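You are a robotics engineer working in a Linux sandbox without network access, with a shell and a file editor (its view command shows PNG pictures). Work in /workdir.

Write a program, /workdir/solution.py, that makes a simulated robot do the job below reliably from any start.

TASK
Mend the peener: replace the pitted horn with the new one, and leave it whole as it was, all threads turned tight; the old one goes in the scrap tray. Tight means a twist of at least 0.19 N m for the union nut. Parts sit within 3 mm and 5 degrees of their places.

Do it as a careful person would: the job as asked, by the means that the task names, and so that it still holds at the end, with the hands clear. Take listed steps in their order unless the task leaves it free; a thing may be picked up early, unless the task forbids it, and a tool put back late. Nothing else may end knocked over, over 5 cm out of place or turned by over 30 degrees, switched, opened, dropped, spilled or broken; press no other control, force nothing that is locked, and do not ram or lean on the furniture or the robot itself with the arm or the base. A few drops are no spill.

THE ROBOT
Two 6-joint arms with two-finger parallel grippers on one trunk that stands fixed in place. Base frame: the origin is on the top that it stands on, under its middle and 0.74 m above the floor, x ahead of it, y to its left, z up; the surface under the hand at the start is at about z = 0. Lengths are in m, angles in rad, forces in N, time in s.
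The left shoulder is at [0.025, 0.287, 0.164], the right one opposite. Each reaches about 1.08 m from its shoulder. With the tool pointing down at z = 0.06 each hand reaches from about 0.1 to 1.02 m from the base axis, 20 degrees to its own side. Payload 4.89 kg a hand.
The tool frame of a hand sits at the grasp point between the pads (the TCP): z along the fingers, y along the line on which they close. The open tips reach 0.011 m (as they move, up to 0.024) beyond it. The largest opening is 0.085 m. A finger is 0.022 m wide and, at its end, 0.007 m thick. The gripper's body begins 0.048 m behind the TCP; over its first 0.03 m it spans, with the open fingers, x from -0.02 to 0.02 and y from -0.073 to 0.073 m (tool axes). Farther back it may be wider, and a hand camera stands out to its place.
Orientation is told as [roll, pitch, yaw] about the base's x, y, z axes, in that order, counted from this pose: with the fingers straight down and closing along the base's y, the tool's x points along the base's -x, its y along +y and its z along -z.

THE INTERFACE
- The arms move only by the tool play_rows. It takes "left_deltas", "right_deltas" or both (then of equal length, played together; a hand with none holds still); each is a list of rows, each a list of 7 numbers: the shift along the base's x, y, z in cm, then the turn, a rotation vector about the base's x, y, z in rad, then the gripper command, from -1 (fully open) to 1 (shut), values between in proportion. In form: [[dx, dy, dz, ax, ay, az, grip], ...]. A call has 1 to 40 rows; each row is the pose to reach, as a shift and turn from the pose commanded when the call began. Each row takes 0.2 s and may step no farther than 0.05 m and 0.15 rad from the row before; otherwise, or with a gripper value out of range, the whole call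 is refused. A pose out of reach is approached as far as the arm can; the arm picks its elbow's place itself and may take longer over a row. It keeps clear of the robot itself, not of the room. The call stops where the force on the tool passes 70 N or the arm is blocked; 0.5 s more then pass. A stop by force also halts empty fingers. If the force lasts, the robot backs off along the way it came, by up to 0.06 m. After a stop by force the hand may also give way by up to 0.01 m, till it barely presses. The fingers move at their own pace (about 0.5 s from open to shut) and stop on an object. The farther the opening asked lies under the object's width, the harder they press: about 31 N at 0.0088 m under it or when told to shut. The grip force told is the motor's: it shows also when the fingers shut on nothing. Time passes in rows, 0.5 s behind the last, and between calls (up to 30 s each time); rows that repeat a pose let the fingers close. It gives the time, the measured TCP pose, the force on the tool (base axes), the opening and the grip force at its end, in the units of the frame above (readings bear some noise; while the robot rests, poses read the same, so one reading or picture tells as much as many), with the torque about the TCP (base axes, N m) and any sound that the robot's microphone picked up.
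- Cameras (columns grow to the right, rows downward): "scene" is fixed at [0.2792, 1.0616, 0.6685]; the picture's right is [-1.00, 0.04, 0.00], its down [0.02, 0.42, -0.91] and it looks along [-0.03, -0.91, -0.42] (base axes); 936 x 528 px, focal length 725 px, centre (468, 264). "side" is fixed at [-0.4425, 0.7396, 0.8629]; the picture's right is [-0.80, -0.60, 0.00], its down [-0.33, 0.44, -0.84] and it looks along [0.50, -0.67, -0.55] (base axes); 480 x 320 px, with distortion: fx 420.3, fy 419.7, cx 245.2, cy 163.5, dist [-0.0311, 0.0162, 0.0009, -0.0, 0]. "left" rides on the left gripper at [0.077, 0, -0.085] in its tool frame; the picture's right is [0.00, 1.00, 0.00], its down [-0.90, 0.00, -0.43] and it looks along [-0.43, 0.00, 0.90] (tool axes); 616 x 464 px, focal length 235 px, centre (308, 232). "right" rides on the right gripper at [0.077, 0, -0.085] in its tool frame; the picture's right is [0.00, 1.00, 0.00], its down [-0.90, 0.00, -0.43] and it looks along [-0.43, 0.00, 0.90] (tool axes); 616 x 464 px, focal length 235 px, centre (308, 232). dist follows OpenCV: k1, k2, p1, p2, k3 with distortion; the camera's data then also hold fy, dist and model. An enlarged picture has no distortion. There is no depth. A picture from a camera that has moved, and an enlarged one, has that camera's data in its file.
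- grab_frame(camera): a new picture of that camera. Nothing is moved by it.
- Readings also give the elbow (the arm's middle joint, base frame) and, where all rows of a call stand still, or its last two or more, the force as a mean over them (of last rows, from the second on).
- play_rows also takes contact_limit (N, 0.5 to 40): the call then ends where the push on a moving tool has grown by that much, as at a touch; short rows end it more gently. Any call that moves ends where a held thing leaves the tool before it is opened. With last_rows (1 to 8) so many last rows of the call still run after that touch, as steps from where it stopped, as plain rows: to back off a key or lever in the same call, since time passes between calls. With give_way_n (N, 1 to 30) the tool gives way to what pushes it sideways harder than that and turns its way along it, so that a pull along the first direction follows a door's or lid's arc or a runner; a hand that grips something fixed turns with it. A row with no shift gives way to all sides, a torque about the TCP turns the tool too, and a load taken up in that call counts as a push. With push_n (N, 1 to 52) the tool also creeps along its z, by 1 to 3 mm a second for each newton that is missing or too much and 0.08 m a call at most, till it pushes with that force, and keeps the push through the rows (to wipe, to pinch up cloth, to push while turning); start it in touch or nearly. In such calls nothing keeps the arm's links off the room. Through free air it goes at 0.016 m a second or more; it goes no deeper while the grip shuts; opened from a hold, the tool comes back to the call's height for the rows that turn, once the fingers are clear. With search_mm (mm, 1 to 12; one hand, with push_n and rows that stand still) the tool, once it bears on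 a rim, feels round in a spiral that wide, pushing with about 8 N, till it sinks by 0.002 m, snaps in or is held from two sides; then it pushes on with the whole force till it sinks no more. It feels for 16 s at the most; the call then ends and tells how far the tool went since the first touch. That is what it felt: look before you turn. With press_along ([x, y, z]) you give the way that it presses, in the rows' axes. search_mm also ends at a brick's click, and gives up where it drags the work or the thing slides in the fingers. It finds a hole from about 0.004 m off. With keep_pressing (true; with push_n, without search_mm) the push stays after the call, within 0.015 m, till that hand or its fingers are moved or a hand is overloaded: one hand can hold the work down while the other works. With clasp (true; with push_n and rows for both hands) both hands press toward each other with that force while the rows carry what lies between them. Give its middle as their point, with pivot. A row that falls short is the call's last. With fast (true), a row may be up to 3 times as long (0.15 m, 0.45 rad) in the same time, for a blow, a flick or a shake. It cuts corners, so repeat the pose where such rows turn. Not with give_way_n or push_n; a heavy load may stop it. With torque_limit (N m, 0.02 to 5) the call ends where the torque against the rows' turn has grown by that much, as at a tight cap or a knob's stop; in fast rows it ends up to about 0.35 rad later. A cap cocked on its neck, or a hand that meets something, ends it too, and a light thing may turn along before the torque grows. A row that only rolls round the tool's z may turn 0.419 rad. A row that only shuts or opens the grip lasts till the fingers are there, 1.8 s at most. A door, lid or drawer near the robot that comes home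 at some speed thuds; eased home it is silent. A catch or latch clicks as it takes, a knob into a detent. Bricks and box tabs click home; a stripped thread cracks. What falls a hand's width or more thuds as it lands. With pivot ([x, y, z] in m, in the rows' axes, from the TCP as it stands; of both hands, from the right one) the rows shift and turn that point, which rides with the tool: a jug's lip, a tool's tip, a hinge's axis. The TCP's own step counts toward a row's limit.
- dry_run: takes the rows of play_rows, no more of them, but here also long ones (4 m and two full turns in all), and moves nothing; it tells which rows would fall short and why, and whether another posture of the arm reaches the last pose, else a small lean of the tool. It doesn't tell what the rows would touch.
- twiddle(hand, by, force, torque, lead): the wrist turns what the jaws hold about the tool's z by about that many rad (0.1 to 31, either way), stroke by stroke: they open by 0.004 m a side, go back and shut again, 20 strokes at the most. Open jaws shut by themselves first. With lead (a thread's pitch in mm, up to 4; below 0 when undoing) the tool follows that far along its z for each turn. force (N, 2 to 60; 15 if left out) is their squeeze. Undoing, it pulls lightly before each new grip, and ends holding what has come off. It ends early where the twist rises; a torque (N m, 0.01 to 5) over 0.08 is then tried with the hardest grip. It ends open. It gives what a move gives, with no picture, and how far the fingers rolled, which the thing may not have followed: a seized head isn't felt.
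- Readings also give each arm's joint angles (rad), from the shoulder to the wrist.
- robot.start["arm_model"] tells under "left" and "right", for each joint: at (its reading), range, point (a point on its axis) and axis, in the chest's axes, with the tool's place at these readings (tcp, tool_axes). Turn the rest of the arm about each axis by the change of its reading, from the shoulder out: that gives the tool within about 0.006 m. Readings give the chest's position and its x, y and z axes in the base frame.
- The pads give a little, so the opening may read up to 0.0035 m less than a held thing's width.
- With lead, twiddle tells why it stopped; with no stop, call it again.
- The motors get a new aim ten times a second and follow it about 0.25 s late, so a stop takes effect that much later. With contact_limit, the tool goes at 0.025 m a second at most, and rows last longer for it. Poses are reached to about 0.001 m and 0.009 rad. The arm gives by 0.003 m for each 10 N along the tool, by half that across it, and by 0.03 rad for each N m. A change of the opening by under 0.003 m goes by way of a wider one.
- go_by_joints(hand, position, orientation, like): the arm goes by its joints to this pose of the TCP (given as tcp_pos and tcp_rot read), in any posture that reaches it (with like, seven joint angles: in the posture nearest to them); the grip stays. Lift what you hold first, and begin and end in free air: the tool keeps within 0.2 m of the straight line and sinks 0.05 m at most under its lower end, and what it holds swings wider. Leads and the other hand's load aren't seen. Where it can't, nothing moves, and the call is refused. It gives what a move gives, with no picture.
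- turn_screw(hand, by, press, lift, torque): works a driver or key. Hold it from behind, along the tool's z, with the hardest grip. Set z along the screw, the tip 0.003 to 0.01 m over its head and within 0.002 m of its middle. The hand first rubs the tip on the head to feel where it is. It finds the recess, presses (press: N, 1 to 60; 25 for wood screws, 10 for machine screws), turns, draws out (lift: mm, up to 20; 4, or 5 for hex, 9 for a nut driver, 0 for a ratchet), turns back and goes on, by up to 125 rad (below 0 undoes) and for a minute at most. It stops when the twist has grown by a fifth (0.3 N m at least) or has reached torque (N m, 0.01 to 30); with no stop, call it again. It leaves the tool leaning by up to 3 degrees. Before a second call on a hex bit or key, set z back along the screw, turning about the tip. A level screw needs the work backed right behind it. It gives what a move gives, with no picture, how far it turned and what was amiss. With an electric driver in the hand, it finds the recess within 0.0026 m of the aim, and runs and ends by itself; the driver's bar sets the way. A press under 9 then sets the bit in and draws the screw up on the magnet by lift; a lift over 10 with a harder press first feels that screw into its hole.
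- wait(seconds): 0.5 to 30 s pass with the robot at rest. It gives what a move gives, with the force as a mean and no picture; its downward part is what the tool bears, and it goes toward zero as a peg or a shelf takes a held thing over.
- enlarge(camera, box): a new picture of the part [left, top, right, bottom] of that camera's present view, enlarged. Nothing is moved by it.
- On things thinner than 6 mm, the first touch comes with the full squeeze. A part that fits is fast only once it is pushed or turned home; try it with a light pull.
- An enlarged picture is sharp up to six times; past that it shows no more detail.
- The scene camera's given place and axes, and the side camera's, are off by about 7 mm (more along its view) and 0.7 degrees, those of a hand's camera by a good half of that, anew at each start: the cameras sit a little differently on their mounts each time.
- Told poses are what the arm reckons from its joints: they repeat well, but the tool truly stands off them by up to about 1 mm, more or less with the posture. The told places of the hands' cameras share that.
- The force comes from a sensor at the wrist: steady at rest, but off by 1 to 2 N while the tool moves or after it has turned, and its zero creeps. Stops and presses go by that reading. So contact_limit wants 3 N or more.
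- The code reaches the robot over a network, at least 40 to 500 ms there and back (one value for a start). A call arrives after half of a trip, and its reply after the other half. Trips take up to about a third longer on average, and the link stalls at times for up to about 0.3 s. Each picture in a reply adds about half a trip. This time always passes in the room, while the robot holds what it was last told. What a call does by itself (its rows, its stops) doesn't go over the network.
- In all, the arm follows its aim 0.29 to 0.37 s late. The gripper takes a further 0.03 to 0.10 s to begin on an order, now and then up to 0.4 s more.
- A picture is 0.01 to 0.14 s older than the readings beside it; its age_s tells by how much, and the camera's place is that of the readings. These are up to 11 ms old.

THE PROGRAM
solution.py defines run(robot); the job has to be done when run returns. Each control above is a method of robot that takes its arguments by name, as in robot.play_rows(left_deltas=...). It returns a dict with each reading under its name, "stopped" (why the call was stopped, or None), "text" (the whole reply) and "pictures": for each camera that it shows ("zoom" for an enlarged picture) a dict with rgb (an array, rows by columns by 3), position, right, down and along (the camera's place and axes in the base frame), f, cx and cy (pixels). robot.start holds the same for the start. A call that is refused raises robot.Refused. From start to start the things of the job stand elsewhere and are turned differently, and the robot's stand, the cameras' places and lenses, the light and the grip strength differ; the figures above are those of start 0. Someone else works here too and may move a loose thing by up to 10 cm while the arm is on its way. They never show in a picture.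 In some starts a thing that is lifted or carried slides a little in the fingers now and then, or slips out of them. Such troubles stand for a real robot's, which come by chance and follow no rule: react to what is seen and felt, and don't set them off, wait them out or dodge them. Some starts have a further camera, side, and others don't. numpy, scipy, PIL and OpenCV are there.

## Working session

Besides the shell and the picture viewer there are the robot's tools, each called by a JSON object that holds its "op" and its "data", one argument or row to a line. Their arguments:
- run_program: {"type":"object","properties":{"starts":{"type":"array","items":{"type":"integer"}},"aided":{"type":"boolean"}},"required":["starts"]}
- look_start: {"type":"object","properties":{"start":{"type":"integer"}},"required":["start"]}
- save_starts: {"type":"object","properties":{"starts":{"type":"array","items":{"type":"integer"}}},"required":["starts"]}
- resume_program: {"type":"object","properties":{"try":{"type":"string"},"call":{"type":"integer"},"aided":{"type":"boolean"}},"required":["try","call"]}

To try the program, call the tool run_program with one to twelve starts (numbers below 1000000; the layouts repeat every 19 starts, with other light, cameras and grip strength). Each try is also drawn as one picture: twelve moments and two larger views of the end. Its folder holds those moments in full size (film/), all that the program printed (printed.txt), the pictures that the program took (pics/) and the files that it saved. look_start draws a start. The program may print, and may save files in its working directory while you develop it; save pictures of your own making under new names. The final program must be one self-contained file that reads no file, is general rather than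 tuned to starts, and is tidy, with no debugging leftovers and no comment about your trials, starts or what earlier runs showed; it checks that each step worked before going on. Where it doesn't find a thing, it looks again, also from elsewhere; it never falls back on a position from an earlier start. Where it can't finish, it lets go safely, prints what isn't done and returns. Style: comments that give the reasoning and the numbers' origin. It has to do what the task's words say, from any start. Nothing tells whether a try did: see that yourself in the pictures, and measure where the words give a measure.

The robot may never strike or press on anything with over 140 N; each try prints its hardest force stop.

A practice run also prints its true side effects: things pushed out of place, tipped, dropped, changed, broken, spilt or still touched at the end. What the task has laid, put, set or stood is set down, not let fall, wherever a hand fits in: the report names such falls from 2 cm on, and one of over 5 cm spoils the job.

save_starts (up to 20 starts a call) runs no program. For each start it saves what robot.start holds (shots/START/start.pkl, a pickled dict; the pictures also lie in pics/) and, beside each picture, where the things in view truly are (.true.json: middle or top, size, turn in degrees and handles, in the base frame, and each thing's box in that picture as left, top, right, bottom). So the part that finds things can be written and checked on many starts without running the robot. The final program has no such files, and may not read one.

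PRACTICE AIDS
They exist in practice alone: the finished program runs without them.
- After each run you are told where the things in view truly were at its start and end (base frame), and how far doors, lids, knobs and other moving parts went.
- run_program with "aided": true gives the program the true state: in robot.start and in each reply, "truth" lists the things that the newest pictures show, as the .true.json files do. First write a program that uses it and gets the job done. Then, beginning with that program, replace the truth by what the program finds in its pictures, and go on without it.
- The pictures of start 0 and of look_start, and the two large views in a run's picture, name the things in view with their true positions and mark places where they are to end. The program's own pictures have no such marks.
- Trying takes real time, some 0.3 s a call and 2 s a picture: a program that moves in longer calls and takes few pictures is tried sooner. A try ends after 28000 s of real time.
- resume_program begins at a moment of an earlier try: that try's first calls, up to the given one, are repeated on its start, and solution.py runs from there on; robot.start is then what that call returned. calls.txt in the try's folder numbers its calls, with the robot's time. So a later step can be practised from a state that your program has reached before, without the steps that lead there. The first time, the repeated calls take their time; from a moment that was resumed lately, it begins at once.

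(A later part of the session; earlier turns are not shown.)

View /workdir/v/a.jpg

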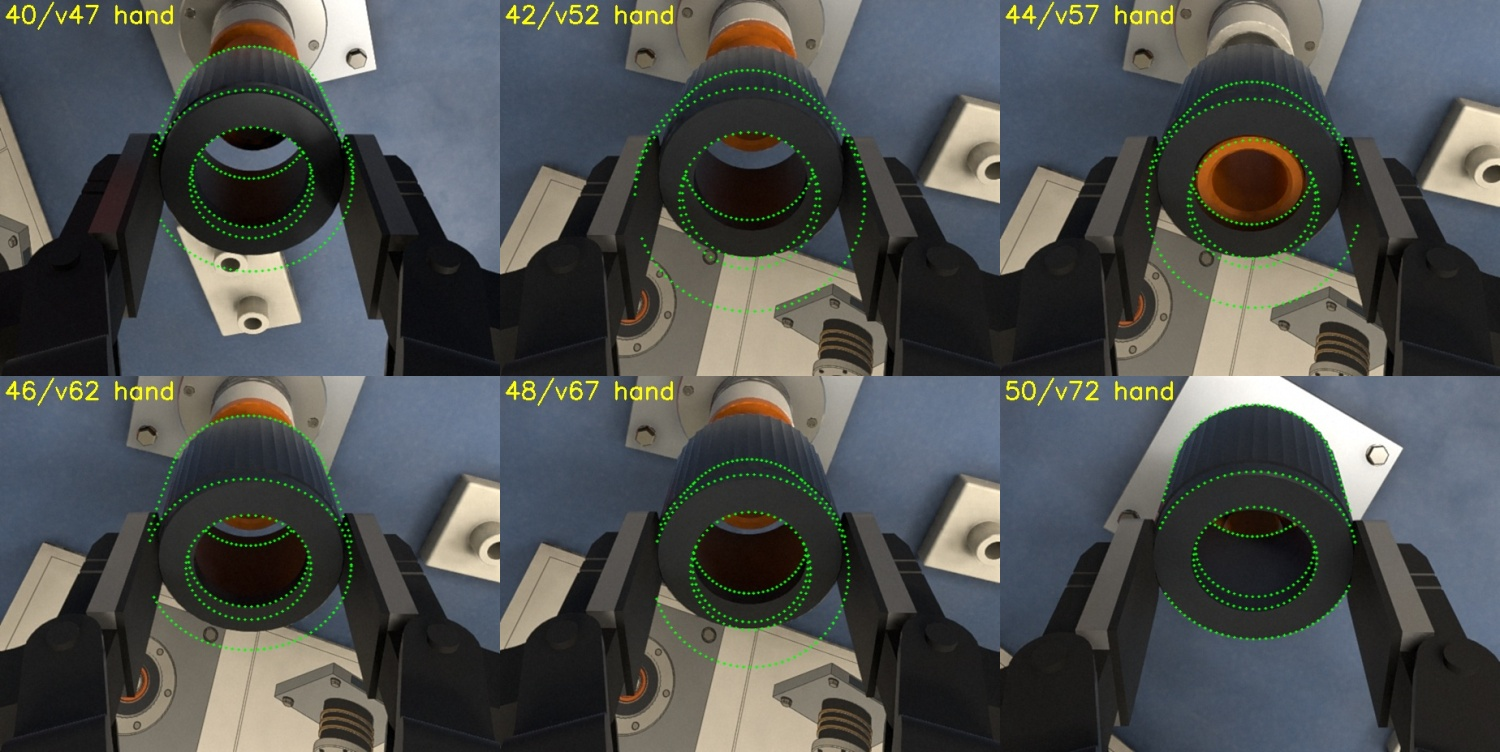

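```bash
cd /workdir && wc -l src/* && cat src/00_head.py src/05_blocks.py src/10_parts.py
```

```text
  104 src/00_head.py
   20 src/05_blocks.py
  131 src/10_parts.py
  248 src/20_view.py
  234 src/30_scene.py
  222 src/40_arm.py
  577 src/50_job.py
   50 src/99_dev.py
 1586 total
"""Mend the peener: swap its pitted horn for the new one."""
import functools
import itertools
from collections import namedtuple

import cv2
import numpy as np
from scipy import ndimage
from scipy.interpolate import interp1d
from scipy.optimize import least_squares
from scipy.spatial.transform import Rotation, Slerp

MM = 0.001
UP = np.array([0.0, 0.0, 1.0])
DOWNWARD = np.diag([-1.0, 1.0, -1.0])   # the tool's axes at roll = pitch = yaw = 0
FULL_GAP = 0.085                        # the gripper's largest opening
PAD = 0.011                             # half a finger's width


class Trouble(Exception):
    """A step has not worked; the text says what was seen or felt."""


# --------------------------------------------------------------------------- geometry

def unit(v):
    return v / np.linalg.norm(v, axis=-1, keepdims=True)


def turn(rotvec):
    return Rotation.from_rotvec(rotvec).as_matrix()


def leaning(tilt, bearing):
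    """Axes whose z is tilted toward the bearing and whose y is level."""
    return turn(UP * bearing) @ turn([0, tilt, 0])


def heading(angle):
    return np.array([np.cos(angle), np.sin(angle), 0.0])


def circle(count):
    return np.arange(count) * 2 * np.pi / count


def angle_between(a, b):
    return float(np.arctan2(np.linalg.norm(np.cross(a, b)), np.dot(a, b)))


def swing(a, b):
    """The smallest turn that takes direction a to direction b."""
    normal = np.cross(a, b)
    if np.linalg.norm(normal) < 1e-9:
        normal = np.cross(a, np.eye(3)[np.argmin(np.abs(a))])
    return turn(unit(normal) * angle_between(a, b))


class Pose(namedtuple("Pose", "p R")):
    """A place and three axes (the columns of R). A round part's z runs from its foot up."""

    def __matmul__(self, other):
        return Pose(self.p + self.R @ other.p, self.R @ other.R)

    def inverse(self):
        return Pose(-self.R.T @ self.p, self.R.T)

    def out(self, points):
        """Points of this frame, told in the outer one."""
        return np.asarray(points) @ self.R.T + self.p

    def into(self, points):
        """Points of the outer frame, told in this one."""
        return (np.asarray(points) - self.p) @ self.R

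    def shifted(self, shift):
        return Pose(self.p + shift, self.R)

    @property
    def axis(self):
        return self.R[:, 2]

    @property
    def tilt(self):
        return angle_between(self.axis, UP)

    @property
    def bearing(self):
        return np.arctan2(self.axis[1], self.axis[0])


def upright(x, y, z=0.0, yaw=0.0):
    return Pose(np.array([x, y, z], float), turn(UP * yaw))


def pointing_down(x, y, z, yaw):
    return Pose(np.array([x, y, z], float), turn(UP * yaw) @ DOWNWARD)


def small_pose(six):
    """A shift and a rotation vector as a pose."""
    return Pose(np.array(six[:3], float), turn(six[3:]))


class Block(namedtuple("Block", "pose half")):
    """Something to keep clear of: a box (three half sizes) or a drum (radius, half height)."""

    def distance(self, points):
        own = np.abs(self.pose.into(points))
        if len(self.half) == 2:
            own = np.stack([np.hypot(own[..., 0], own[..., 1]), own[..., 2]], -1)
        beyond = own - self.half
        return np.linalg.norm(np.maximum(beyond, 0), axis=-1) + np.minimum(beyond.max(-1), 0)


def box(pose, *spans):
    low, high = np.transpose(spans)
    return Block(pose @ upright(*(low + high) / 2), (high - low) / 2)


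def drum(pose, radius, low, high):
    return Block(pose @ upright(0, 0, (low + high) / 2), np.array([radius, (high - low) / 2]))


# --------------------------------------------------------------------------- the parts

class Solid:
    """A turned part, given by its section: (radius, height) corners in mm, running out along
    the underside, up the outside and back in over the top."""

    def __init__(self, section):
        self.section = np.array(section, float) * MM
        self.radius, self.height = self.section.max(axis=0)
        self.starts, self.ends = self.section[:-1], self.section[1:]
        run = unit(self.ends - self.starts)
        self.normals = np.c_[run[:, 1], -run[:, 0]]

    def hides(self, points, eye):
        """Which points (own frame) this solid hides from the eye: each piece of the section
        is a cone n_r r + n_z z = k, which a line of sight meets where a quadratic is zero."""
        ray = unit(eye - points)[:, None, :]
        origin = points[:, None, :]
        nr, nz = self.normals.T
        rest = (self.normals * self.starts).sum(1) - nz * origin[..., 2]
        rate = nz * ray[..., 2]
        a = nr ** 2 * (ray[..., :2] ** 2).sum(-1) - rate ** 2 + 1e-15
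        b = nr ** 2 * (origin * ray)[..., :2].sum(-1) + rest * rate
        c = nr ** 2 * (origin[..., :2] ** 2).sum(-1) - rest ** 2
        root = np.sqrt(np.maximum(b * b - a * c, 0))
        run = self.ends - self.starts
        hidden = np.zeros(len(points), bool)
        for reach in ((-b - root) / a, (-b + root) / a):
            hit = origin + reach[..., None] * ray
            off = np.stack([np.hypot(hit[..., 0], hit[..., 1]), hit[..., 2]], -1) - self.starts
            share = (off * run).sum(-1) / (run * run).sum(-1)
            on_it = (np.abs((off * self.normals).sum(-1)) < 1e-6) & (share > 0) & (share < 1)
            hidden |= (on_it & (reach > 0.1 * MM)).any(1)
        return hidden

    def edges(self, eye, spacing):
        """Points and directions of the rims and outlines that show from the eye (own frame)."""
        points, tangents = [], []
        bearing, distance = np.arctan2(eye[1], eye[0]), np.hypot(eye[0], eye[1])
        for i, (start, end, normal) in enumerate(zip(self.starts, self.ends, self.normals)):
            r, z = start
            if r > 0:
                count = max(12, int(2 * np.pi * r / spacing))
                a = bearing + np.arange(count) * 2 * np.pi / count
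                sight = np.c_[distance * np.cos(a - bearing) - r, np.full(count, eye[2] - z)]
                before = self.normals[i - 1]
                # A corner of over 30 degrees shows as a line; a softer one only as an outline.
                shows = ((sight @ normal) * (sight @ before) < 0) | (normal @ before < 0.87)
                points.append(np.c_[r * np.cos(a), r * np.sin(a), np.full(count, z)][shows])
                tangents.append(np.c_[-np.sin(a), np.cos(a), np.zeros(count)][shows])
            graze = (normal @ start - normal[1] * eye[2]) / (normal[0] * distance + 1e-12)
            count = int(np.linalg.norm(end - start) * distance / np.linalg.norm(eye) / spacing + 0.5)
            if normal[0] > 0 and abs(graze) < 1 and count:
                line = start + np.outer((np.arange(count) + 0.5) / count, end - start)
                for side in (-1, 1):
                    plane = np.array([heading(bearing + side * np.arccos(graze)), UP])
                    points.append(line @ plane)
                    tangents.append(np.tile(unit((end - start) @ plane), (count, 1)))
        points, tangents = np.concatenate(points), np.concatenate(tangents)
        shown = ~self.hides(points, eye)
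        return points[shown], tangents[shown]

    def skin(self):
        """Points all over the outside: a ring on each outward piece of the section."""
        middles = ((self.starts + self.ends) / 2)[self.normals[:, 0] > -0.5]
        return np.concatenate([middles @ [heading(a), UP] for a in circle(16)])

    def blocks(self, pose):
        return [drum(pose, max(start[0], end[0]), start[1], end[1] + MM)
                for start, end in zip(self.starts, self.ends) if end[1] - start[1] > 3 * MM]

    def middle(self, pose):
        return pose.out(UP * self.height / 2)

    def heights(self, pose):
        """Its lowest and its highest z in that pose."""
        along, across = self.section[:, 1] * pose.axis[2], self.section[:, 0] * np.hypot(*pose.axis[:2])
        return pose.p[2] + (along - across).min(), pose.p[2] + (along + across).max()

    def resting(self, x, y, floor, tilt=0.0, bearing=0.0):
        """Its pose with the middle over (x, y), the top tilted toward `bearing`, touching the floor."""
        pose = Pose(np.array([x, y, 0.0]), leaning(tilt, bearing)) @ upright(0, 0, -self.height / 2)
        return pose.shifted(UP * (floor - self.heights(pose)[0]))


class Part:
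    """A part of the peener. The sizes (mm) are measured in enlarged pictures and with the fingers.

    width: where it is gripped; hold: how near to its foot the fingers may come;
    seat: the height of its foot over the bench when it is put on; entry: the same when, on its way
    down, it comes to its closest fit; lie: its tilt in degrees when it lies on its side;
    warmth: the range of its colour, as View.warmth tells it."""

    def __init__(self, name, section, width, hold, seat, entry, lie, warmth):
        self.name, self.solid, self.lie, self.warmth = name, Solid(section), np.radians(lie), warmth
        self.width, self.hold, self.seat, self.entry = width * MM, hold * MM, seat * MM, entry * MM
        self.opening = self.width + 14 * MM

    def grip(self, lean, past=7.5 * MM):
        """Its pose in the frame of a tool that leans by so many degrees against its axis. The
        finger's corner is `past` the axis: less than the horn's radius, to miss the floor."""
        tip, sin, cos = tip_reach(self.width), np.sin(np.radians(lean)) + 1e-9, np.cos(np.radians(lean))
        point = (PAD * abs(cos) + tip * sin - past) * np.array([-cos, 0, sin])
        to_edge = min((PAD - point[0]) / sin, (tip - point[2]) / cos if cos > 0 else np.inf)
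        return Pose(point + (to_edge + self.hold) * np.array([sin, 0, cos]), turn([0, np.pi + np.radians(lean), 0]))

    def grips(self):
        """Ways to hold it, as (price, grip). Squarely from the top is best. A leaning tool gets
        round obstacles, and can turn it from lying to standing."""
        yield 0, self.grip(0, PAD)
        others = [(0.2, self.grip(15, PAD)), (0.3, self.grip(0, 7 * MM))]
        for price, grip in others + [(0.3, self.grip(lean)) for lean in (30, 45, 55, 65, 78, 93, 125)]:
            yield price, grip
            yield price, upright(0, 0, 0, np.pi) @ grip   # the camera on the other side


HORN_SECTION = [(0, 0), (4.8, 0), (5.8, 1), (5.8, 13), (12, 13), (12, 23), (9, 34), (9, 54.2), (8.2, 55), (0, 55)]
OLD_HORN = Part("pitted horn", HORN_SECTION, width=18, hold=35.5, seat=65, entry=78, lie=95.5, warmth=(0.4, 1.2))
NEW_HORN = Part("new horn", HORN_SECTION, width=18, hold=35.5, seat=65, entry=78, lie=95.5, warmth=(-0.2, 0.5))
SLEEVE = Part("guide sleeve", [(12.5, 0), (17.2, 0), (17.2, 21.3), (12.5, 21.2), (12.5, 0)],
              width=34.4, hold=8.5, seat=78, entry=120, lie=90, warmth=(0.05, 0.7))
CHAMBER = Part("shot chamber", [(9.5, 0), (17.2, 0), (17.2, 5.2), (13.25, 6), (13.25, 41.4), (9.5, 41), (9.5, 0)],
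               width=26.5, hold=15, seat=100, entry=120, lie=96, warmth=(0.7, 9))
NUT = Part("union nut", [(18.5, 0), (23.4, 0), (23.4, 35), (22.4, 39), (13.75, 38.5), (13.75, 34), (18.5, 34), (18.5, 0)],
           width=46.6, hold=9, seat=78, entry=108, lie=90, warmth=(-0.4, 0.6))
BODY = Solid([(0, 12), (29, 12), (29, 54), (34, 54), (34, 59.2), (33.2, 60), (17, 60), (17, 66), (17.9, 66),
              (17.9, 76), (16.4, 78), (7.3, 78), (6.3, 77), (6.3, 64), (0, 64)])
PITCH = 1.5 * MM      # of the nut's thread, the only one in the peener
NUT_TIGHT = 72 * MM   # the height of the nut's foot when it is screwed down
```

```bash
cd /workdir && cat src/20_view.py
```

```text
# --------------------------------------------------------------------------- seeing

def tip_reach(gap):
    """How far the finger tips stand beyond the TCP. They swing on 57 mm links, which gives the
    11 mm (open) and 24 mm (shut) of the gripper's description."""
    return np.sqrt(0.0572 ** 2 - (gap / 2 - 0.005) ** 2) - 0.0325


def sample(image, u, v):
    return cv2.remap(image, np.asarray(u, np.float32), np.asarray(v, np.float32), cv2.INTER_LINEAR)


def edge_field(rgb, blur):
    """Edge direction as (cos, sin) of twice its angle, about 1 long on a clear edge and near 0
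    elsewhere. Polished steel mirrors what is round it, so contrast and its sign are left out:
    all that stands above the picture's own grain counts alike. Changes of hue weigh more than
    those of brightness, which shadows and sheen make too."""
    image = cv2.GaussianBlur(np.sqrt(rgb.astype(np.float32) + 10), (0, 0), blur)
    image = cv2.transform(image, 2.5 * np.eye(3) - 0.5)
    gx, gy = cv2.Scharr(image, -1, 1, 0), cv2.Scharr(image, -1, 0, 1)
    xx, yy, xy = (cv2.transform(a * b, np.ones((1, 3))) for a, b in ((gx, gx), (gy, gy), (gx, gy)))
    energy = xx + yy
    grain = 6 * np.percentile(energy[energy > 1e-6][::7], 35)
    ridge = cv2.dilate(energy, np.ones((2 * int(blur + 1) + 1,) * 2, np.uint8))
    return np.dstack([xx - yy, 2 * xy]) / (ridge + grain)[..., None]


class View:
    """One picture of a hand's camera, with the pose and the opening that the hand had."""

    def __init__(self, picture, tool, gap, correction, cast):
        self.rgb, self.f = picture["rgb"], picture["f"]
        self.centre = np.array([picture["cx"], picture["cy"]]) - 0.5   # pixel middles are whole
        axes = np.array([picture["right"], picture["down"], picture["along"]]).T
        self.told = Pose(np.array(picture["position"], float), Rotation.from_matrix(axes).as_matrix())
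        self.camera = self.told @ correction
        self.tool, self.gap, self.cast = tool, gap, cast
        self.edge_maps = {}

    def pixels(self, points, camera=None):
        local = (camera or self.camera).into(points)
        return self.centre + self.f * local[..., :2] / np.maximum(local[..., 2:], 1e-3)

    def scale(self, point):
        """Pixels per metre at that point."""
        return self.f / max(self.camera.into(point)[2], 0.03)

    def rays(self, pixels):
        """The pixels' lines of sight (base axes), each as long as one unit of depth."""
        flat = (np.asarray(pixels, float) - self.centre) / self.f
        return np.concatenate([flat, np.ones(flat.shape[:-1] + (1,))], -1) @ self.camera.R.T

    def on_plane(self, pixels, z):
        """Where the pixels' lines of sight meet the level plane at height z."""
        rays = self.rays(pixels)
        return self.camera.p + rays * (z - self.camera.p[2]) / np.minimum(rays[..., 2:], -1e-3)

    def hand_depth(self):
        """For every third pixel, the depth at which it meets the hand's own fingers or body."""
        rows, columns = np.mgrid[1:self.rgb.shape[0] + 2:3, 1:self.rgb.shape[1] + 2:3]
        rays = self.rays(np.dstack([columns, rows])) @ self.tool.R + 1e-12
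        eye = self.tool.into(self.camera.p)
        half, tip = self.gap / 2, tip_reach(self.gap)
        boxes = [((-0.04, -0.075, -0.07), (0.022, 0.075, -0.046))]
        for side in (-1, 1):
            boxes.append(((-0.012, side * (half - 0.7 * MM), -0.07), (0.012, side * (half + 0.015), tip + MM)))
            boxes.append(((-0.02, side * (half + MM), -0.07), (0.02, side * 0.075, tip - 0.034)))
        depth = np.full(rows.shape, np.inf)
        for first, second in boxes:
            a, b = (first - eye) / rays, (second - eye) / rays
            enter, leave = np.minimum(a, b).max(-1), np.maximum(a, b).min(-1)
            depth = np.where((0 < enter) & (enter < leave), np.minimum(enter, depth), depth)
        return depth

    def shows(self, points, others=()):
        """Which points lie in the picture, and behind neither the hand nor one of the other solids."""
        pixels = self.pixels(points)
        inside = np.clip(pixels, 3, np.array(self.rgb.shape[1::-1]) - 4)
        cells = (inside / 3).astype(int)
        depth = self.camera.into(points)[..., 2]
        shown = (inside == pixels).all(-1) & (depth < self.hand_depth[cells[..., 1], cells[..., 0]])
        for solid, pose in others:
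            shown &= ~solid.hides(pose.into(points), pose.into(self.camera.p))
        return shown

    def edge_map(self, blur):
        blur = round(2 ** (round(2 * np.log2(max(blur, 0.7))) / 2), 2)
        if blur not in self.edge_maps:
            self.edge_maps[blur] = edge_field(self.rgb, blur)
        return self.edge_maps[blur]

    def colours(self, points):
        pixels = self.pixels(points)
        return sample(self.rgb, pixels[..., 0], pixels[..., 1])

    def warmth(self, points):
        """log(red / blue) at these points, less that of the blue bench: free of light and colour
        cast, it is 0 on the bench, 0.28 on steel, 0.42 on cream paint and over 1 on red and orange."""
        colours = np.log(self.colours(points) + 4.0)
        return colours[..., 0] - colours[..., 2] - self.cast

    def outline(self, solid, pose, spacing, others=()):
        """The solid's edges that this picture should show: points (base frame), their pixels,
        and the edges' normals in the picture."""
        points, tangents = solid.edges(pose.into(self.camera.p), spacing)
        points, tangents = pose.out(points), tangents @ pose.R.T
        shown = self.shows(points, others)
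        points, tangents = points[shown], tangents[shown]
        pixels = self.pixels(points)
        along = unit(self.pixels(points + 1e-5 * tangents) - pixels + 1e-12)
        return points, pixels, along[:, ::-1] * (1, -1)

    def nearest_edges(self, pixels, normals, reach):
        """For each pixel: the offset along its normal to the best edge within about `reach`
        pixels, and that edge's clearness."""
        steps = np.arange(-np.ceil(2 * reach) - 1, np.ceil(2 * reach) + 2)
        lines = pixels[:, None, :] + steps[None, :, None] * normals[:, None, :]
        values = sample(self.edge_map(1.4), lines[..., 0], lines[..., 1])
        clear = (values * doubled(normals)[:, None, :]).sum(-1)
        low, mid, high = clear[:, :-2], clear[:, 1:-1], clear[:, 2:]
        peaks = np.where((mid >= low) & (mid > high), np.maximum(mid, 0), 0)
        offsets = steps[1:-1] + np.clip(0.5 * (high - low) / np.maximum(2 * mid - low - high, 1e-6), -0.5, 0.5)
        best = np.arange(len(pixels)), np.argmax(peaks * np.exp(-0.5 * (offsets / reach) ** 2), 1)
        return offsets[best], peaks[best]


def doubled(normals):
    return np.c_[normals[:, 0] ** 2 - normals[:, 1] ** 2, 2 * normals[:, 0] * normals[:, 1]]


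def fit_edges(views, solids, model, spread, reaches, others=()):
    """Adjust a model till the edges of its solids lie on those of the pictures.

    model(x) gives the solids' poses and the views' cameras for parameters x, which start at 0 and
    are expected within `spread`. Each round looks for edges within one of `reaches` (mm) and
    takes robust Gauss-Newton steps."""
    spread = np.asarray(spread, float)
    x = np.zeros(len(spread))
    for reach in reaches:
        poses, cameras = model(x * spread)
        matches = []
        for (j, view), (i, solid) in itertools.product(enumerate(views), enumerate(solids)):
            view.camera = cameras[j]
            rest = [pair for k, pair in enumerate(zip(solids, poses)) if k != i] + list(others)
            points, pixels, normals = view.outline(solid, poses[i], 1.2 * MM, rest)
            if len(points):
                per_mm = view.scale(points.mean(0)) * MM
                offsets, clear = view.nearest_edges(pixels, normals, max(reach * per_mm, 1.0))
                matches.append((i, j, poses[i].into(points), pixels + offsets[:, None] * normals,
                                normals / per_mm, clear))
        if not matches:
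            break

        def misses(y):
            poses, cameras = model(y * spread)
            return np.concatenate([((views[j].pixels(poses[i].out(own), cameras[j]) - found) * normals).sum(1)
                                   for i, j, own, found, normals, _ in matches])

        clear = np.concatenate([match[-1] for match in matches])
        miss = misses(x)
        slopes = np.array([(misses(x + 0.01 * e) - miss) / 0.01 for e in np.eye(len(x))]).T
        step = np.zeros(len(x))
        for _ in range(5):
            # Neighbouring edge points err alike, so each counts as no better than 0.3 mm.
            weights = clear ** 2 / (1 + (2 * (miss + slopes @ step) / reach) ** 2) ** 2 / 0.3 ** 2
            weighted = slopes.T * weights
            step = -np.linalg.solve(weighted @ slopes + np.eye(len(x)), weighted @ miss + x)
        x = x + step
    return x * spread


def agreement(views, solid, pose, others=()):
    """How much of the solid's outline the pictures bear out, from 0 to 1."""
    marks = []
    for view in views:
        _, pixels, normals = view.outline(solid, pose, 1.5 * MM, others)
        if len(pixels):
            allowed = max(0.4 * MM * view.scale(pose.p), 0.9)
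            offsets, clear = view.nearest_edges(pixels, normals, allowed)
            marks.extend(clear * np.exp(-0.5 * (offsets / allowed) ** 2))
    return np.sum(marks) / max(len(marks), 40)   # a short piece of outline proves little


def best_match(views, solid, poses, shifts, others=()):
    """Of all the poses with all the shifts, the one whose outline meets the most edges."""
    scores = np.zeros((len(poses), len(shifts)))
    for score, pose in zip(scores, poses):
        count = 0
        for view in views:
            points, _, normals = view.outline(solid, pose, 2 * MM, others)
            if len(points):
                pixels = view.pixels(points + shifts[:, None])
                values = sample(view.edge_map(0.55 * MM * view.scale(pose.p)), pixels[..., 0], pixels[..., 1])
                score += np.maximum((values * doubled(normals)).sum(-1), 0).sum(1)
                count += len(points)
        score /= max(count, 30)
    i, j = np.unravel_index(scores.argmax(), scores.shape)
    return poses[i].shifted(shifts[j])


def lattice(*spans):
    """All points of a grid; each span is (first, last, step) in mm."""
    axes = [np.arange(first, last + step / 2, step) for first, last, step in spans]
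    return np.stack(np.meshgrid(*axes, indexing="ij"), -1) * MM


def level_shifts(reach):
    return lattice((-reach, reach, 1), (-reach, reach, 1), (0, 0, 1)).reshape(-1, 3)


def refine(views, solid, pose, spread, others=()):
    """Fit one solid; `spread` is how far it may shift along and turn about the base's axes."""
    middle = pose.out(UP * solid.height / 2)

    def moved(x):
        return Pose(middle + x[:3] + turn(x[3:]) @ (pose.p - middle), turn(x[3:]) @ pose.R)

    cameras = [view.camera for view in views]
    return moved(fit_edges(views, [solid], lambda x: ([moved(x)], cameras), spread, (2, 1.2, 0.7, 0.4), others))


def calibration(views, stack):
    """How the camera truly sits on its mount, and how far the peener stands from where it was
    taken to be, from pictures of its (solid, pose) stack from several sides. The mount is off by
    about 4 mm and 0.01 rad. The middle of the top gives a first answer, all the edges the last."""
    solids, poses = zip(*stack)
    spread = np.array([5 * MM] * 2 + [4 * MM] * 3 + [0.01] * 3)
    top = int(np.argmax([solid.heights(pose)[1] for solid, pose in stack]))
    crown, others = UP * solids[top].height, stack[:top] + stack[top + 1:]
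    seen = [view.pixels(best_match([view], solids[top], [poses[top]], level_shifts(18), others).out(crown))
            for view in views]

    def model(x):
        return [pose.shifted([x[0], x[1], 0]) for pose in poses], [view.told @ small_pose(x[2:]) for view in views]

    def misses(y):
        placed, cameras = model(y * spread)
        point = placed[top].out(crown)
        return np.concatenate([y] + [(view.pixels(point, camera) - pixel) / (view.scale(point) * MM)
                                     for view, camera, pixel in zip(views, cameras, seen)])

    rough = least_squares(misses, np.zeros(8), loss="soft_l1").x * spread
    x = rough + fit_edges(views, solids, lambda step: model(rough + step), spread, (3, 2, 1.4, 1, 0.6, 0.4, 0.3))
    note("calibration", rough * 1000, x * 1000)  #DEV
    return small_pose(x[2:]), np.array([x[0], x[1], 0])
```

```bash
cd /workdir && cat src/30_scene.py
```

```text
# --------------------------------------------------------------------------- the bench

CELL = 1.5   # mm; about what one pixel covers in a picture of the whole bench
BENCH = lattice((-120, 690, CELL), (-600, 600, CELL), (0, 0, 1))[:, :, 0]
TRAY_FLOOR = 0.004
BLUE, RED = (-0.5, 0.18), (0.8, 9)   # the warmth of the bench and of the scrap tray


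def steady_warmth(views, z):
    """A map of the least warmth that any picture shows at height z. Of what stands higher or
    lower, each picture draws another shadow, so mostly the things of that height remain."""
    grid = BENCH + UP * z
    warmth = np.min([np.where(view.shows(grid), view.warmth(grid), np.inf) for view in views], 0)
    return np.where(np.isfinite(warmth), warmth, np.nan)


def find_rectangle(mask, inner, outer, yaws):
    """Where the mask fills an inner rectangle and spares the rest of an outer one, or None.
    Each is (x from, x to, half its width) in mm."""
    reach = CELL * np.ceil(np.hypot(max(-outer[0], outer[1]), outer[2]) / CELL)
    cells = lattice((-reach, reach, CELL), (-reach, reach, CELL), (0, 0, 1))[:, :, 0] / MM
    best, found = 0.55, None
    for yaw in np.radians(yaws):
        x, y, _ = np.moveaxis(cells @ turn(UP * yaw), -1, 0)
        core, whole = ((low <= x) & (x <= high) & (np.abs(y) <= half) for low, high, half in (inner, outer))
        rim = whole & ~core
        scores = cv2.filter2D(mask.astype(np.float32), -1, core / core.sum() - rim / rim.sum())
        if scores.max() > best:
            best, found = scores.max(), upright(*BENCH.reshape(-1, 3)[scores.argmax()], yaw)
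    return found


def likely_poses(views, solid, tilt, floor, count=4):
    """Where the solid may rest at this tilt. The pictures are redrawn from straight above at the
    height of its top (or, lying, of its axis); there its edges agree and add up. Many things have
    straight edges, so a lying one must also be a patch of its size that isn't the bench's blue."""
    standing = abs(np.cos(tilt)) > 0.9
    model = solid.resting(0, 0, floor, tilt)
    level = solid.heights(model)[1] if standing else solid.middle(model)[2]
    grid = BENCH + UP * level
    shown = [view.shows(grid)[..., None] for view in views]
    field = sum(edge_field(view.colours(grid), 0.7) * seen for view, seen in zip(views, shown))
    field = np.dstack([field / np.sqrt(np.maximum(sum(shown), 1)), steady_warmth(views, level) > 0.14])
    bearings, scores = circle(1 if standing else 30), []
    for bearing in bearings:
        model = solid.resting(0, 0, floor, tilt, bearing)
        points, tangents = solid.edges(model.into([0.01, 0, 10]), 0.5 * MM)
        points, tangents = model.out(points), unit((tangents @ model.R.T)[:, :2] + 1e-9)
        near = (points[:, 2] > level - 2 * MM) | (not standing)
        kernel = np.zeros((55, 55, 3))
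        cells = np.round(points[near, :2] / (CELL * MM)).astype(np.int32) + 27
        # The map's rows run along x and its columns along y.
        np.add.at(kernel[..., :2], tuple(cells.T), doubled(tangents[near] * (1, -1)) / near.sum())
        if not standing:
            patch = cv2.fillConvexPoly(np.zeros((55, 55)), cv2.convexHull(cells[:, ::-1]), 1)
            rim = ndimage.grey_dilation(patch, 11) - patch
            kernel[..., 2] = patch / patch.sum() - rim / rim.sum()
        scores.append(sum(cv2.filter2D(np.float32(field[..., i]), -1, kernel[..., i]) for i in range(3)))
    best = np.max(scores, 0)
    peaks = np.argwhere(best == ndimage.maximum_filter(best, 21))
    peaks = peaks[np.argsort(-best[tuple(peaks.T)])[:count]]
    return [solid.resting(*BENCH[i, j, :2], floor, tilt, bearings[np.argmax([score[i, j] for score in scores])])
            for i, j in peaks]


def likeness(views, part, pose, others):
    """How well the pictures show the part in that pose: by its outline, less any wrong colour."""
    points = pose.out(part.solid.skin())
    hiding = [(part.solid, pose)] + list(others)
    warmth = np.concatenate([view.warmth(points[None])[0][view.shows(points, hiding)] for view in views])
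    if not len(warmth):
        return 0.0
    off_colour = max(part.warmth[0] - np.median(warmth), np.median(warmth) - part.warmth[1], 0)
    if len(views) < 3: note("     likeness", part.name, "%.2f warmth %.2f" % (agreement(views, part.solid, pose, others), np.median(warmth)))  #DEV
    return agreement(views, part.solid, pose, others) - off_colour


def measure(views, part, guess, others):
    """A part's pose from close pictures and a guess, which may have it end for end."""
    middle, standing = part.solid.middle(guess), abs(guess.axis[2]) > 0.9
    variants = [(0, 0), (np.pi, 0)] if standing else itertools.product(
        [part.lie], guess.bearing + np.r_[-0.15, 0, 0.15, np.pi - 0.15, np.pi, np.pi + 0.15])
    shifts = lattice((-6, 6, 1), (-6, 6, 1), (-15, 15, 1.5)).reshape(-1, 3)
    poses = [Pose(middle, leaning(*variant)) @ upright(0, 0, -part.solid.height / 2) for variant in variants]
    pose = best_match(views, part.solid, poses, shifts, others)
    return refine(views, part.solid, pose, [2 * MM] * 3 + [0.05] * 3, others)


class Scene:
    """What has been seen of the bench. A part is listed while it rests at a known place."""

    def __init__(self):
        self.peener = self.tray = self.stand = self.leaflet = None
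        self.parts = {}
        self.bare = None   # a map of how far each spot lies within bare bench

    def seat(self, part):
        return upright(*self.peener.p[:2], part.seat)

    def on_peener(self, pose):
        return np.linalg.norm((pose.p - self.peener.p)[:2]) < 0.02 and pose.p[2] > 0.05

    def seated(self, part, pose):
        """Well inside the task's 3 mm and 5 degrees. The nut may be screwed down any way."""
        off = pose.p - self.seat(part).p
        return np.hypot(*off[:2]) < 2 * MM and off[2] < 2 * MM and pose.p[2] > 0.05 and pose.tilt < np.radians(3.5)

    def solids(self, without=None):
        return [(BODY, self.peener)] + [(part.solid, pose) for part, pose in self.parts.items() if part is not without]

    def stack(self):
        return [(solid, pose) for solid, pose in self.solids() if solid is BODY or self.on_peener(pose)]

    def shift_peener(self, shift):
        self.parts.update({part: pose.shifted(shift) for part, pose in self.parts.items() if self.on_peener(pose)})
        self.peener = self.peener.shifted(shift)

    def blocks(self, without=None):
        """All that the arm must keep clear of; the sizes (m) are measured in the pictures."""
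        origin, wide = upright(0, 0), (-2, 2)
        mast = Pose(UP * 0.1, turn([0, -0.235, 0]))
        blocks = [box(origin, wide, wide, (-1, 0)),
                  box(origin, wide, (-2, -0.62), wide),   # a wall may stand just beyond the right arm
                  drum(upright(0.06, 0.42), 0.085, 0, 0.23), drum(upright(0.06, -0.42), 0.085, 0, 0.23),
                  drum(origin, 0.05, 0, 0.085), drum(origin, 0.072, 0.085, 0.104), drum(mast, 0.016, 0, 1)]
        if self.peener is None:
            return blocks + [box(origin, (0.15, 1), wide, (0, 0.27))]   # the leaflet is the tallest thing
        blocks.append(box(self.peener, (-0.056, 0.056), (-0.056, 0.056), (0, 0.012)))
        for solid, pose in self.solids(without):
            blocks += solid.blocks(pose)
        if self.leaflet is None:
            blocks.append(box(origin, (self.peener.p[0] + 0.16, 1), wide, (0, 0.27)))
        else:
            # Its face slopes back from the foot at 58 degrees; the wall is behind its easel.
            face = self.leaflet @ Pose(np.zeros(3), turn([0, np.radians(32), 0]))
            blocks += [box(face, (-0.005, 0.2), (-0.215, 0.215), (-0.1, 0.32)),
                       box(origin, (self.leaflet.p[0] + 0.24, 2), wide, wide)]
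        if self.stand is not None:
            blocks.append(box(self.stand, (-0.032, 0.032), (-0.058, 0.058), (0, 0.014)))
            blocks += [drum(self.stand @ upright(0, y), 0.012, 0, 0.029) for y in (-0.029, 0.029)]
        if self.tray is not None:
            x, y = np.array([-0.055, 0.055]), np.array([-0.065, 0.065])
            blocks.append(box(self.tray, x, y, (0, TRAY_FLOOR)))
            blocks += [box(self.tray, sorted((edge, 0.85 * edge)), y, (0, 0.028)) for edge in x]
            blocks += [box(self.tray, x, sorted((edge, 0.87 * edge)), (0, 0.028)) for edge in y]
        return blocks

    def thicket(self):
        """The space that the hand enters only straight from above, after a look: as high as a
        loose thing can stand anywhere on the bench, and a wide berth round the peener."""
        blocks = [box(upright(0, 0), (-2, 2), (-2, 2), (-1, 0.075))]
        if self.peener is not None:
            top = max(solid.heights(pose)[1] for solid, pose in self.stack())
            blocks.append(drum(self.peener, 0.05, -1, top + 0.012))
        return blocks

    def rested(self, part, pose):
        """The pose of rest that a measured pose is close to, or None: on its seat, or standing
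        or lying on something level."""
        if self.on_peener(pose):
            return upright(*self.peener.p[:2], min(pose.p[2], part.seat)) if self.seated(part, pose) else None
        x, y, _ = part.solid.middle(pose)
        tilt = min((0, part.lie, np.pi), key=lambda natural: abs(natural - pose.tilt))
        probes = np.array([[x, y, part.solid.heights(pose)[0] + rise * MM] for rise in np.arange(4, -4, -0.2)])
        solid = np.min([block.distance(probes) for block in self.blocks(part)], 0) < 0
        if abs(tilt - pose.tilt) < np.radians(6) and solid.any() and not solid[0]:
            return part.solid.resting(x, y, probes[solid.argmax() - 1, 2], tilt, pose.bearing if tilt else 0)
        return None

    def in_tray(self, part, pose):
        inside = np.abs(self.tray.into(pose.out(part.solid.skin()))[:, :2]) < (0.05, 0.06)
        return inside.all() and part.solid.heights(pose)[0] < TRAY_FLOOR + 4 * MM

    def find_peener(self, views):
        """The whole peener is known by the orange chamber that stands out of its nut."""
        def mark(pose):
            return likeness(views, CHAMBER, pose, [(NUT.solid, upright(*pose.p[:2], NUT_TIGHT))])

        chamber = max(likely_poses(views, CHAMBER.solid, 0, CHAMBER.seat, 8), key=mark)
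        note("peener", chamber.p, mark(chamber))  #DEV
        if mark(chamber) > 0.15:
            x, y = chamber.p[:2]
            self.peener = upright(x, y)
            self.parts = {part: self.seat(part) for part in (OLD_HORN, SLEEVE, CHAMBER)}
            self.parts[NUT] = upright(x, y, NUT_TIGHT)

    def take_in(self, views):
        """Find the bare bench, the red tray, the leaflet's foot, the cream horn stand and the peener's plate."""
        ground, raised = steady_warmth(views, 0), steady_warmth(views, 0.013)
        blue = cv2.medianBlur(np.uint8((ground < BLUE[1]) & (raised < BLUE[1])), 5)
        self.bare = ndimage.distance_transform_edt(blue) * CELL * MM
        red, cream = steady_warmth(views, 0.028) > RED[0], (raised > 0.33) & (raised < RED[0])
        self.tray = find_rectangle(red, (-55, 55, 65), (-65, 65, 75), range(-90, 90, 5)) or self.tray
        self.leaflet = find_rectangle(ground > 0.27, (0, 20, 210), (-20, 20, 240), range(-40, 41, 2)) or self.leaflet
        self.stand = find_rectangle(cream, (-31, 31, 57), (-41, 41, 67), range(-90, 90, 3)) or self.stand
        near = np.linalg.norm(BENCH - self.peener.p, axis=-1) < 0.1
        plate = find_rectangle((raised > 0.15) & near, (-56, 56, 56), (-66, 66, 66), range(-45, 45, 5))
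        if plate is not None:
            self.peener = Pose(self.peener.p, plate.R)
        note("things", *[(k, t and (t.p[:2], round(np.degrees(np.arctan2(t.R[1, 0], t.R[0, 0]))))) for k, t in dict(tray=self.tray, leaflet=self.leaflet, stand=self.stand, plate=plate).items()])  #DEV

    def candidates(self, views, part):
        """Poses in which the pictures may show a part, the likeliest first: on the peener, or loose
        on the bench, or on the peener's plate or the horn stand, which are both about 13 mm high."""
        others = self.solids(part)
        heights = np.arange(min(part.seat, NUT_TIGHT) if part is NUT else part.seat, part.entry + 3 * MM, 2 * MM)
        poses = [max((upright(*self.peener.p[:2], z) for z in heights), key=lambda pose: likeness(views, part, pose, others))]
        if any(other.seat >= part.seat and other is not NUT and self.on_peener(pose) for other, pose in self.parts.items()):
            poses = poses if part is NUT else []   # its seat is taken or covered
        for tilt, floor in itertools.product((0, part.lie, np.pi), (0, 0.013)):
            for pose in likely_poses(views, part.solid, tilt, floor, 6):
                if min(block.distance(part.solid.middle(pose)) for block in self.blocks(part)) > 3 * MM:
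                    poses.append(refine(views, part.solid, pose, (0.002, 0.002, 0.002, 0, 0, 0.1), others))
        afloat = [not self.on_peener(pose) and self.rested(part, pose) is None for pose in poses]
        marks = np.array([likeness(views, part, pose, others) for pose in poses]) - 0.08 * np.array(afloat)
        for i in np.argsort(-marks)[:4]: note("  candidate", part.name, round(marks[i], 2), tell(part, poses[i]))  #DEV
        return [poses[i] for i in np.argsort(-marks) if marks[i] > 0.12]

    def free_spots(self, part, count):
        """Spots near the peener with bare bench round them and room for the fingers."""
        spots, bare = BENCH[::10, ::10].reshape(-1, 3), self.bare[::10, ::10].ravel()
        room = np.min([block.distance(spots + UP * 0.01) for block in self.blocks(part)[1:]] + [bare], 0)
        prices = np.linalg.norm(spots - self.peener.p, axis=1) + 8 * np.maximum(0.07 - room, 0)
        # Close to the mast and to the arms' bases the hand is cramped.
        for base, radius in (((0, 0, 0), 0.16), ((0.06, 0.42, 0), 0.32), ((0.06, -0.42, 0), 0.2)):
            prices += 3 * np.maximum(radius - np.linalg.norm(spots - base, axis=1), 0)
        prices += np.where(room > 0.04, 3 * np.maximum(0.09 - spots[:, 0], 0), np.inf)
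        chosen = []
        while len(chosen) < count and np.isfinite(prices.min()):
            chosen.append((prices.min(), spots[prices.argmin()]))
            prices[np.linalg.norm(spots - chosen[-1][1], axis=1) < 0.05] = np.inf
        return chosen
```

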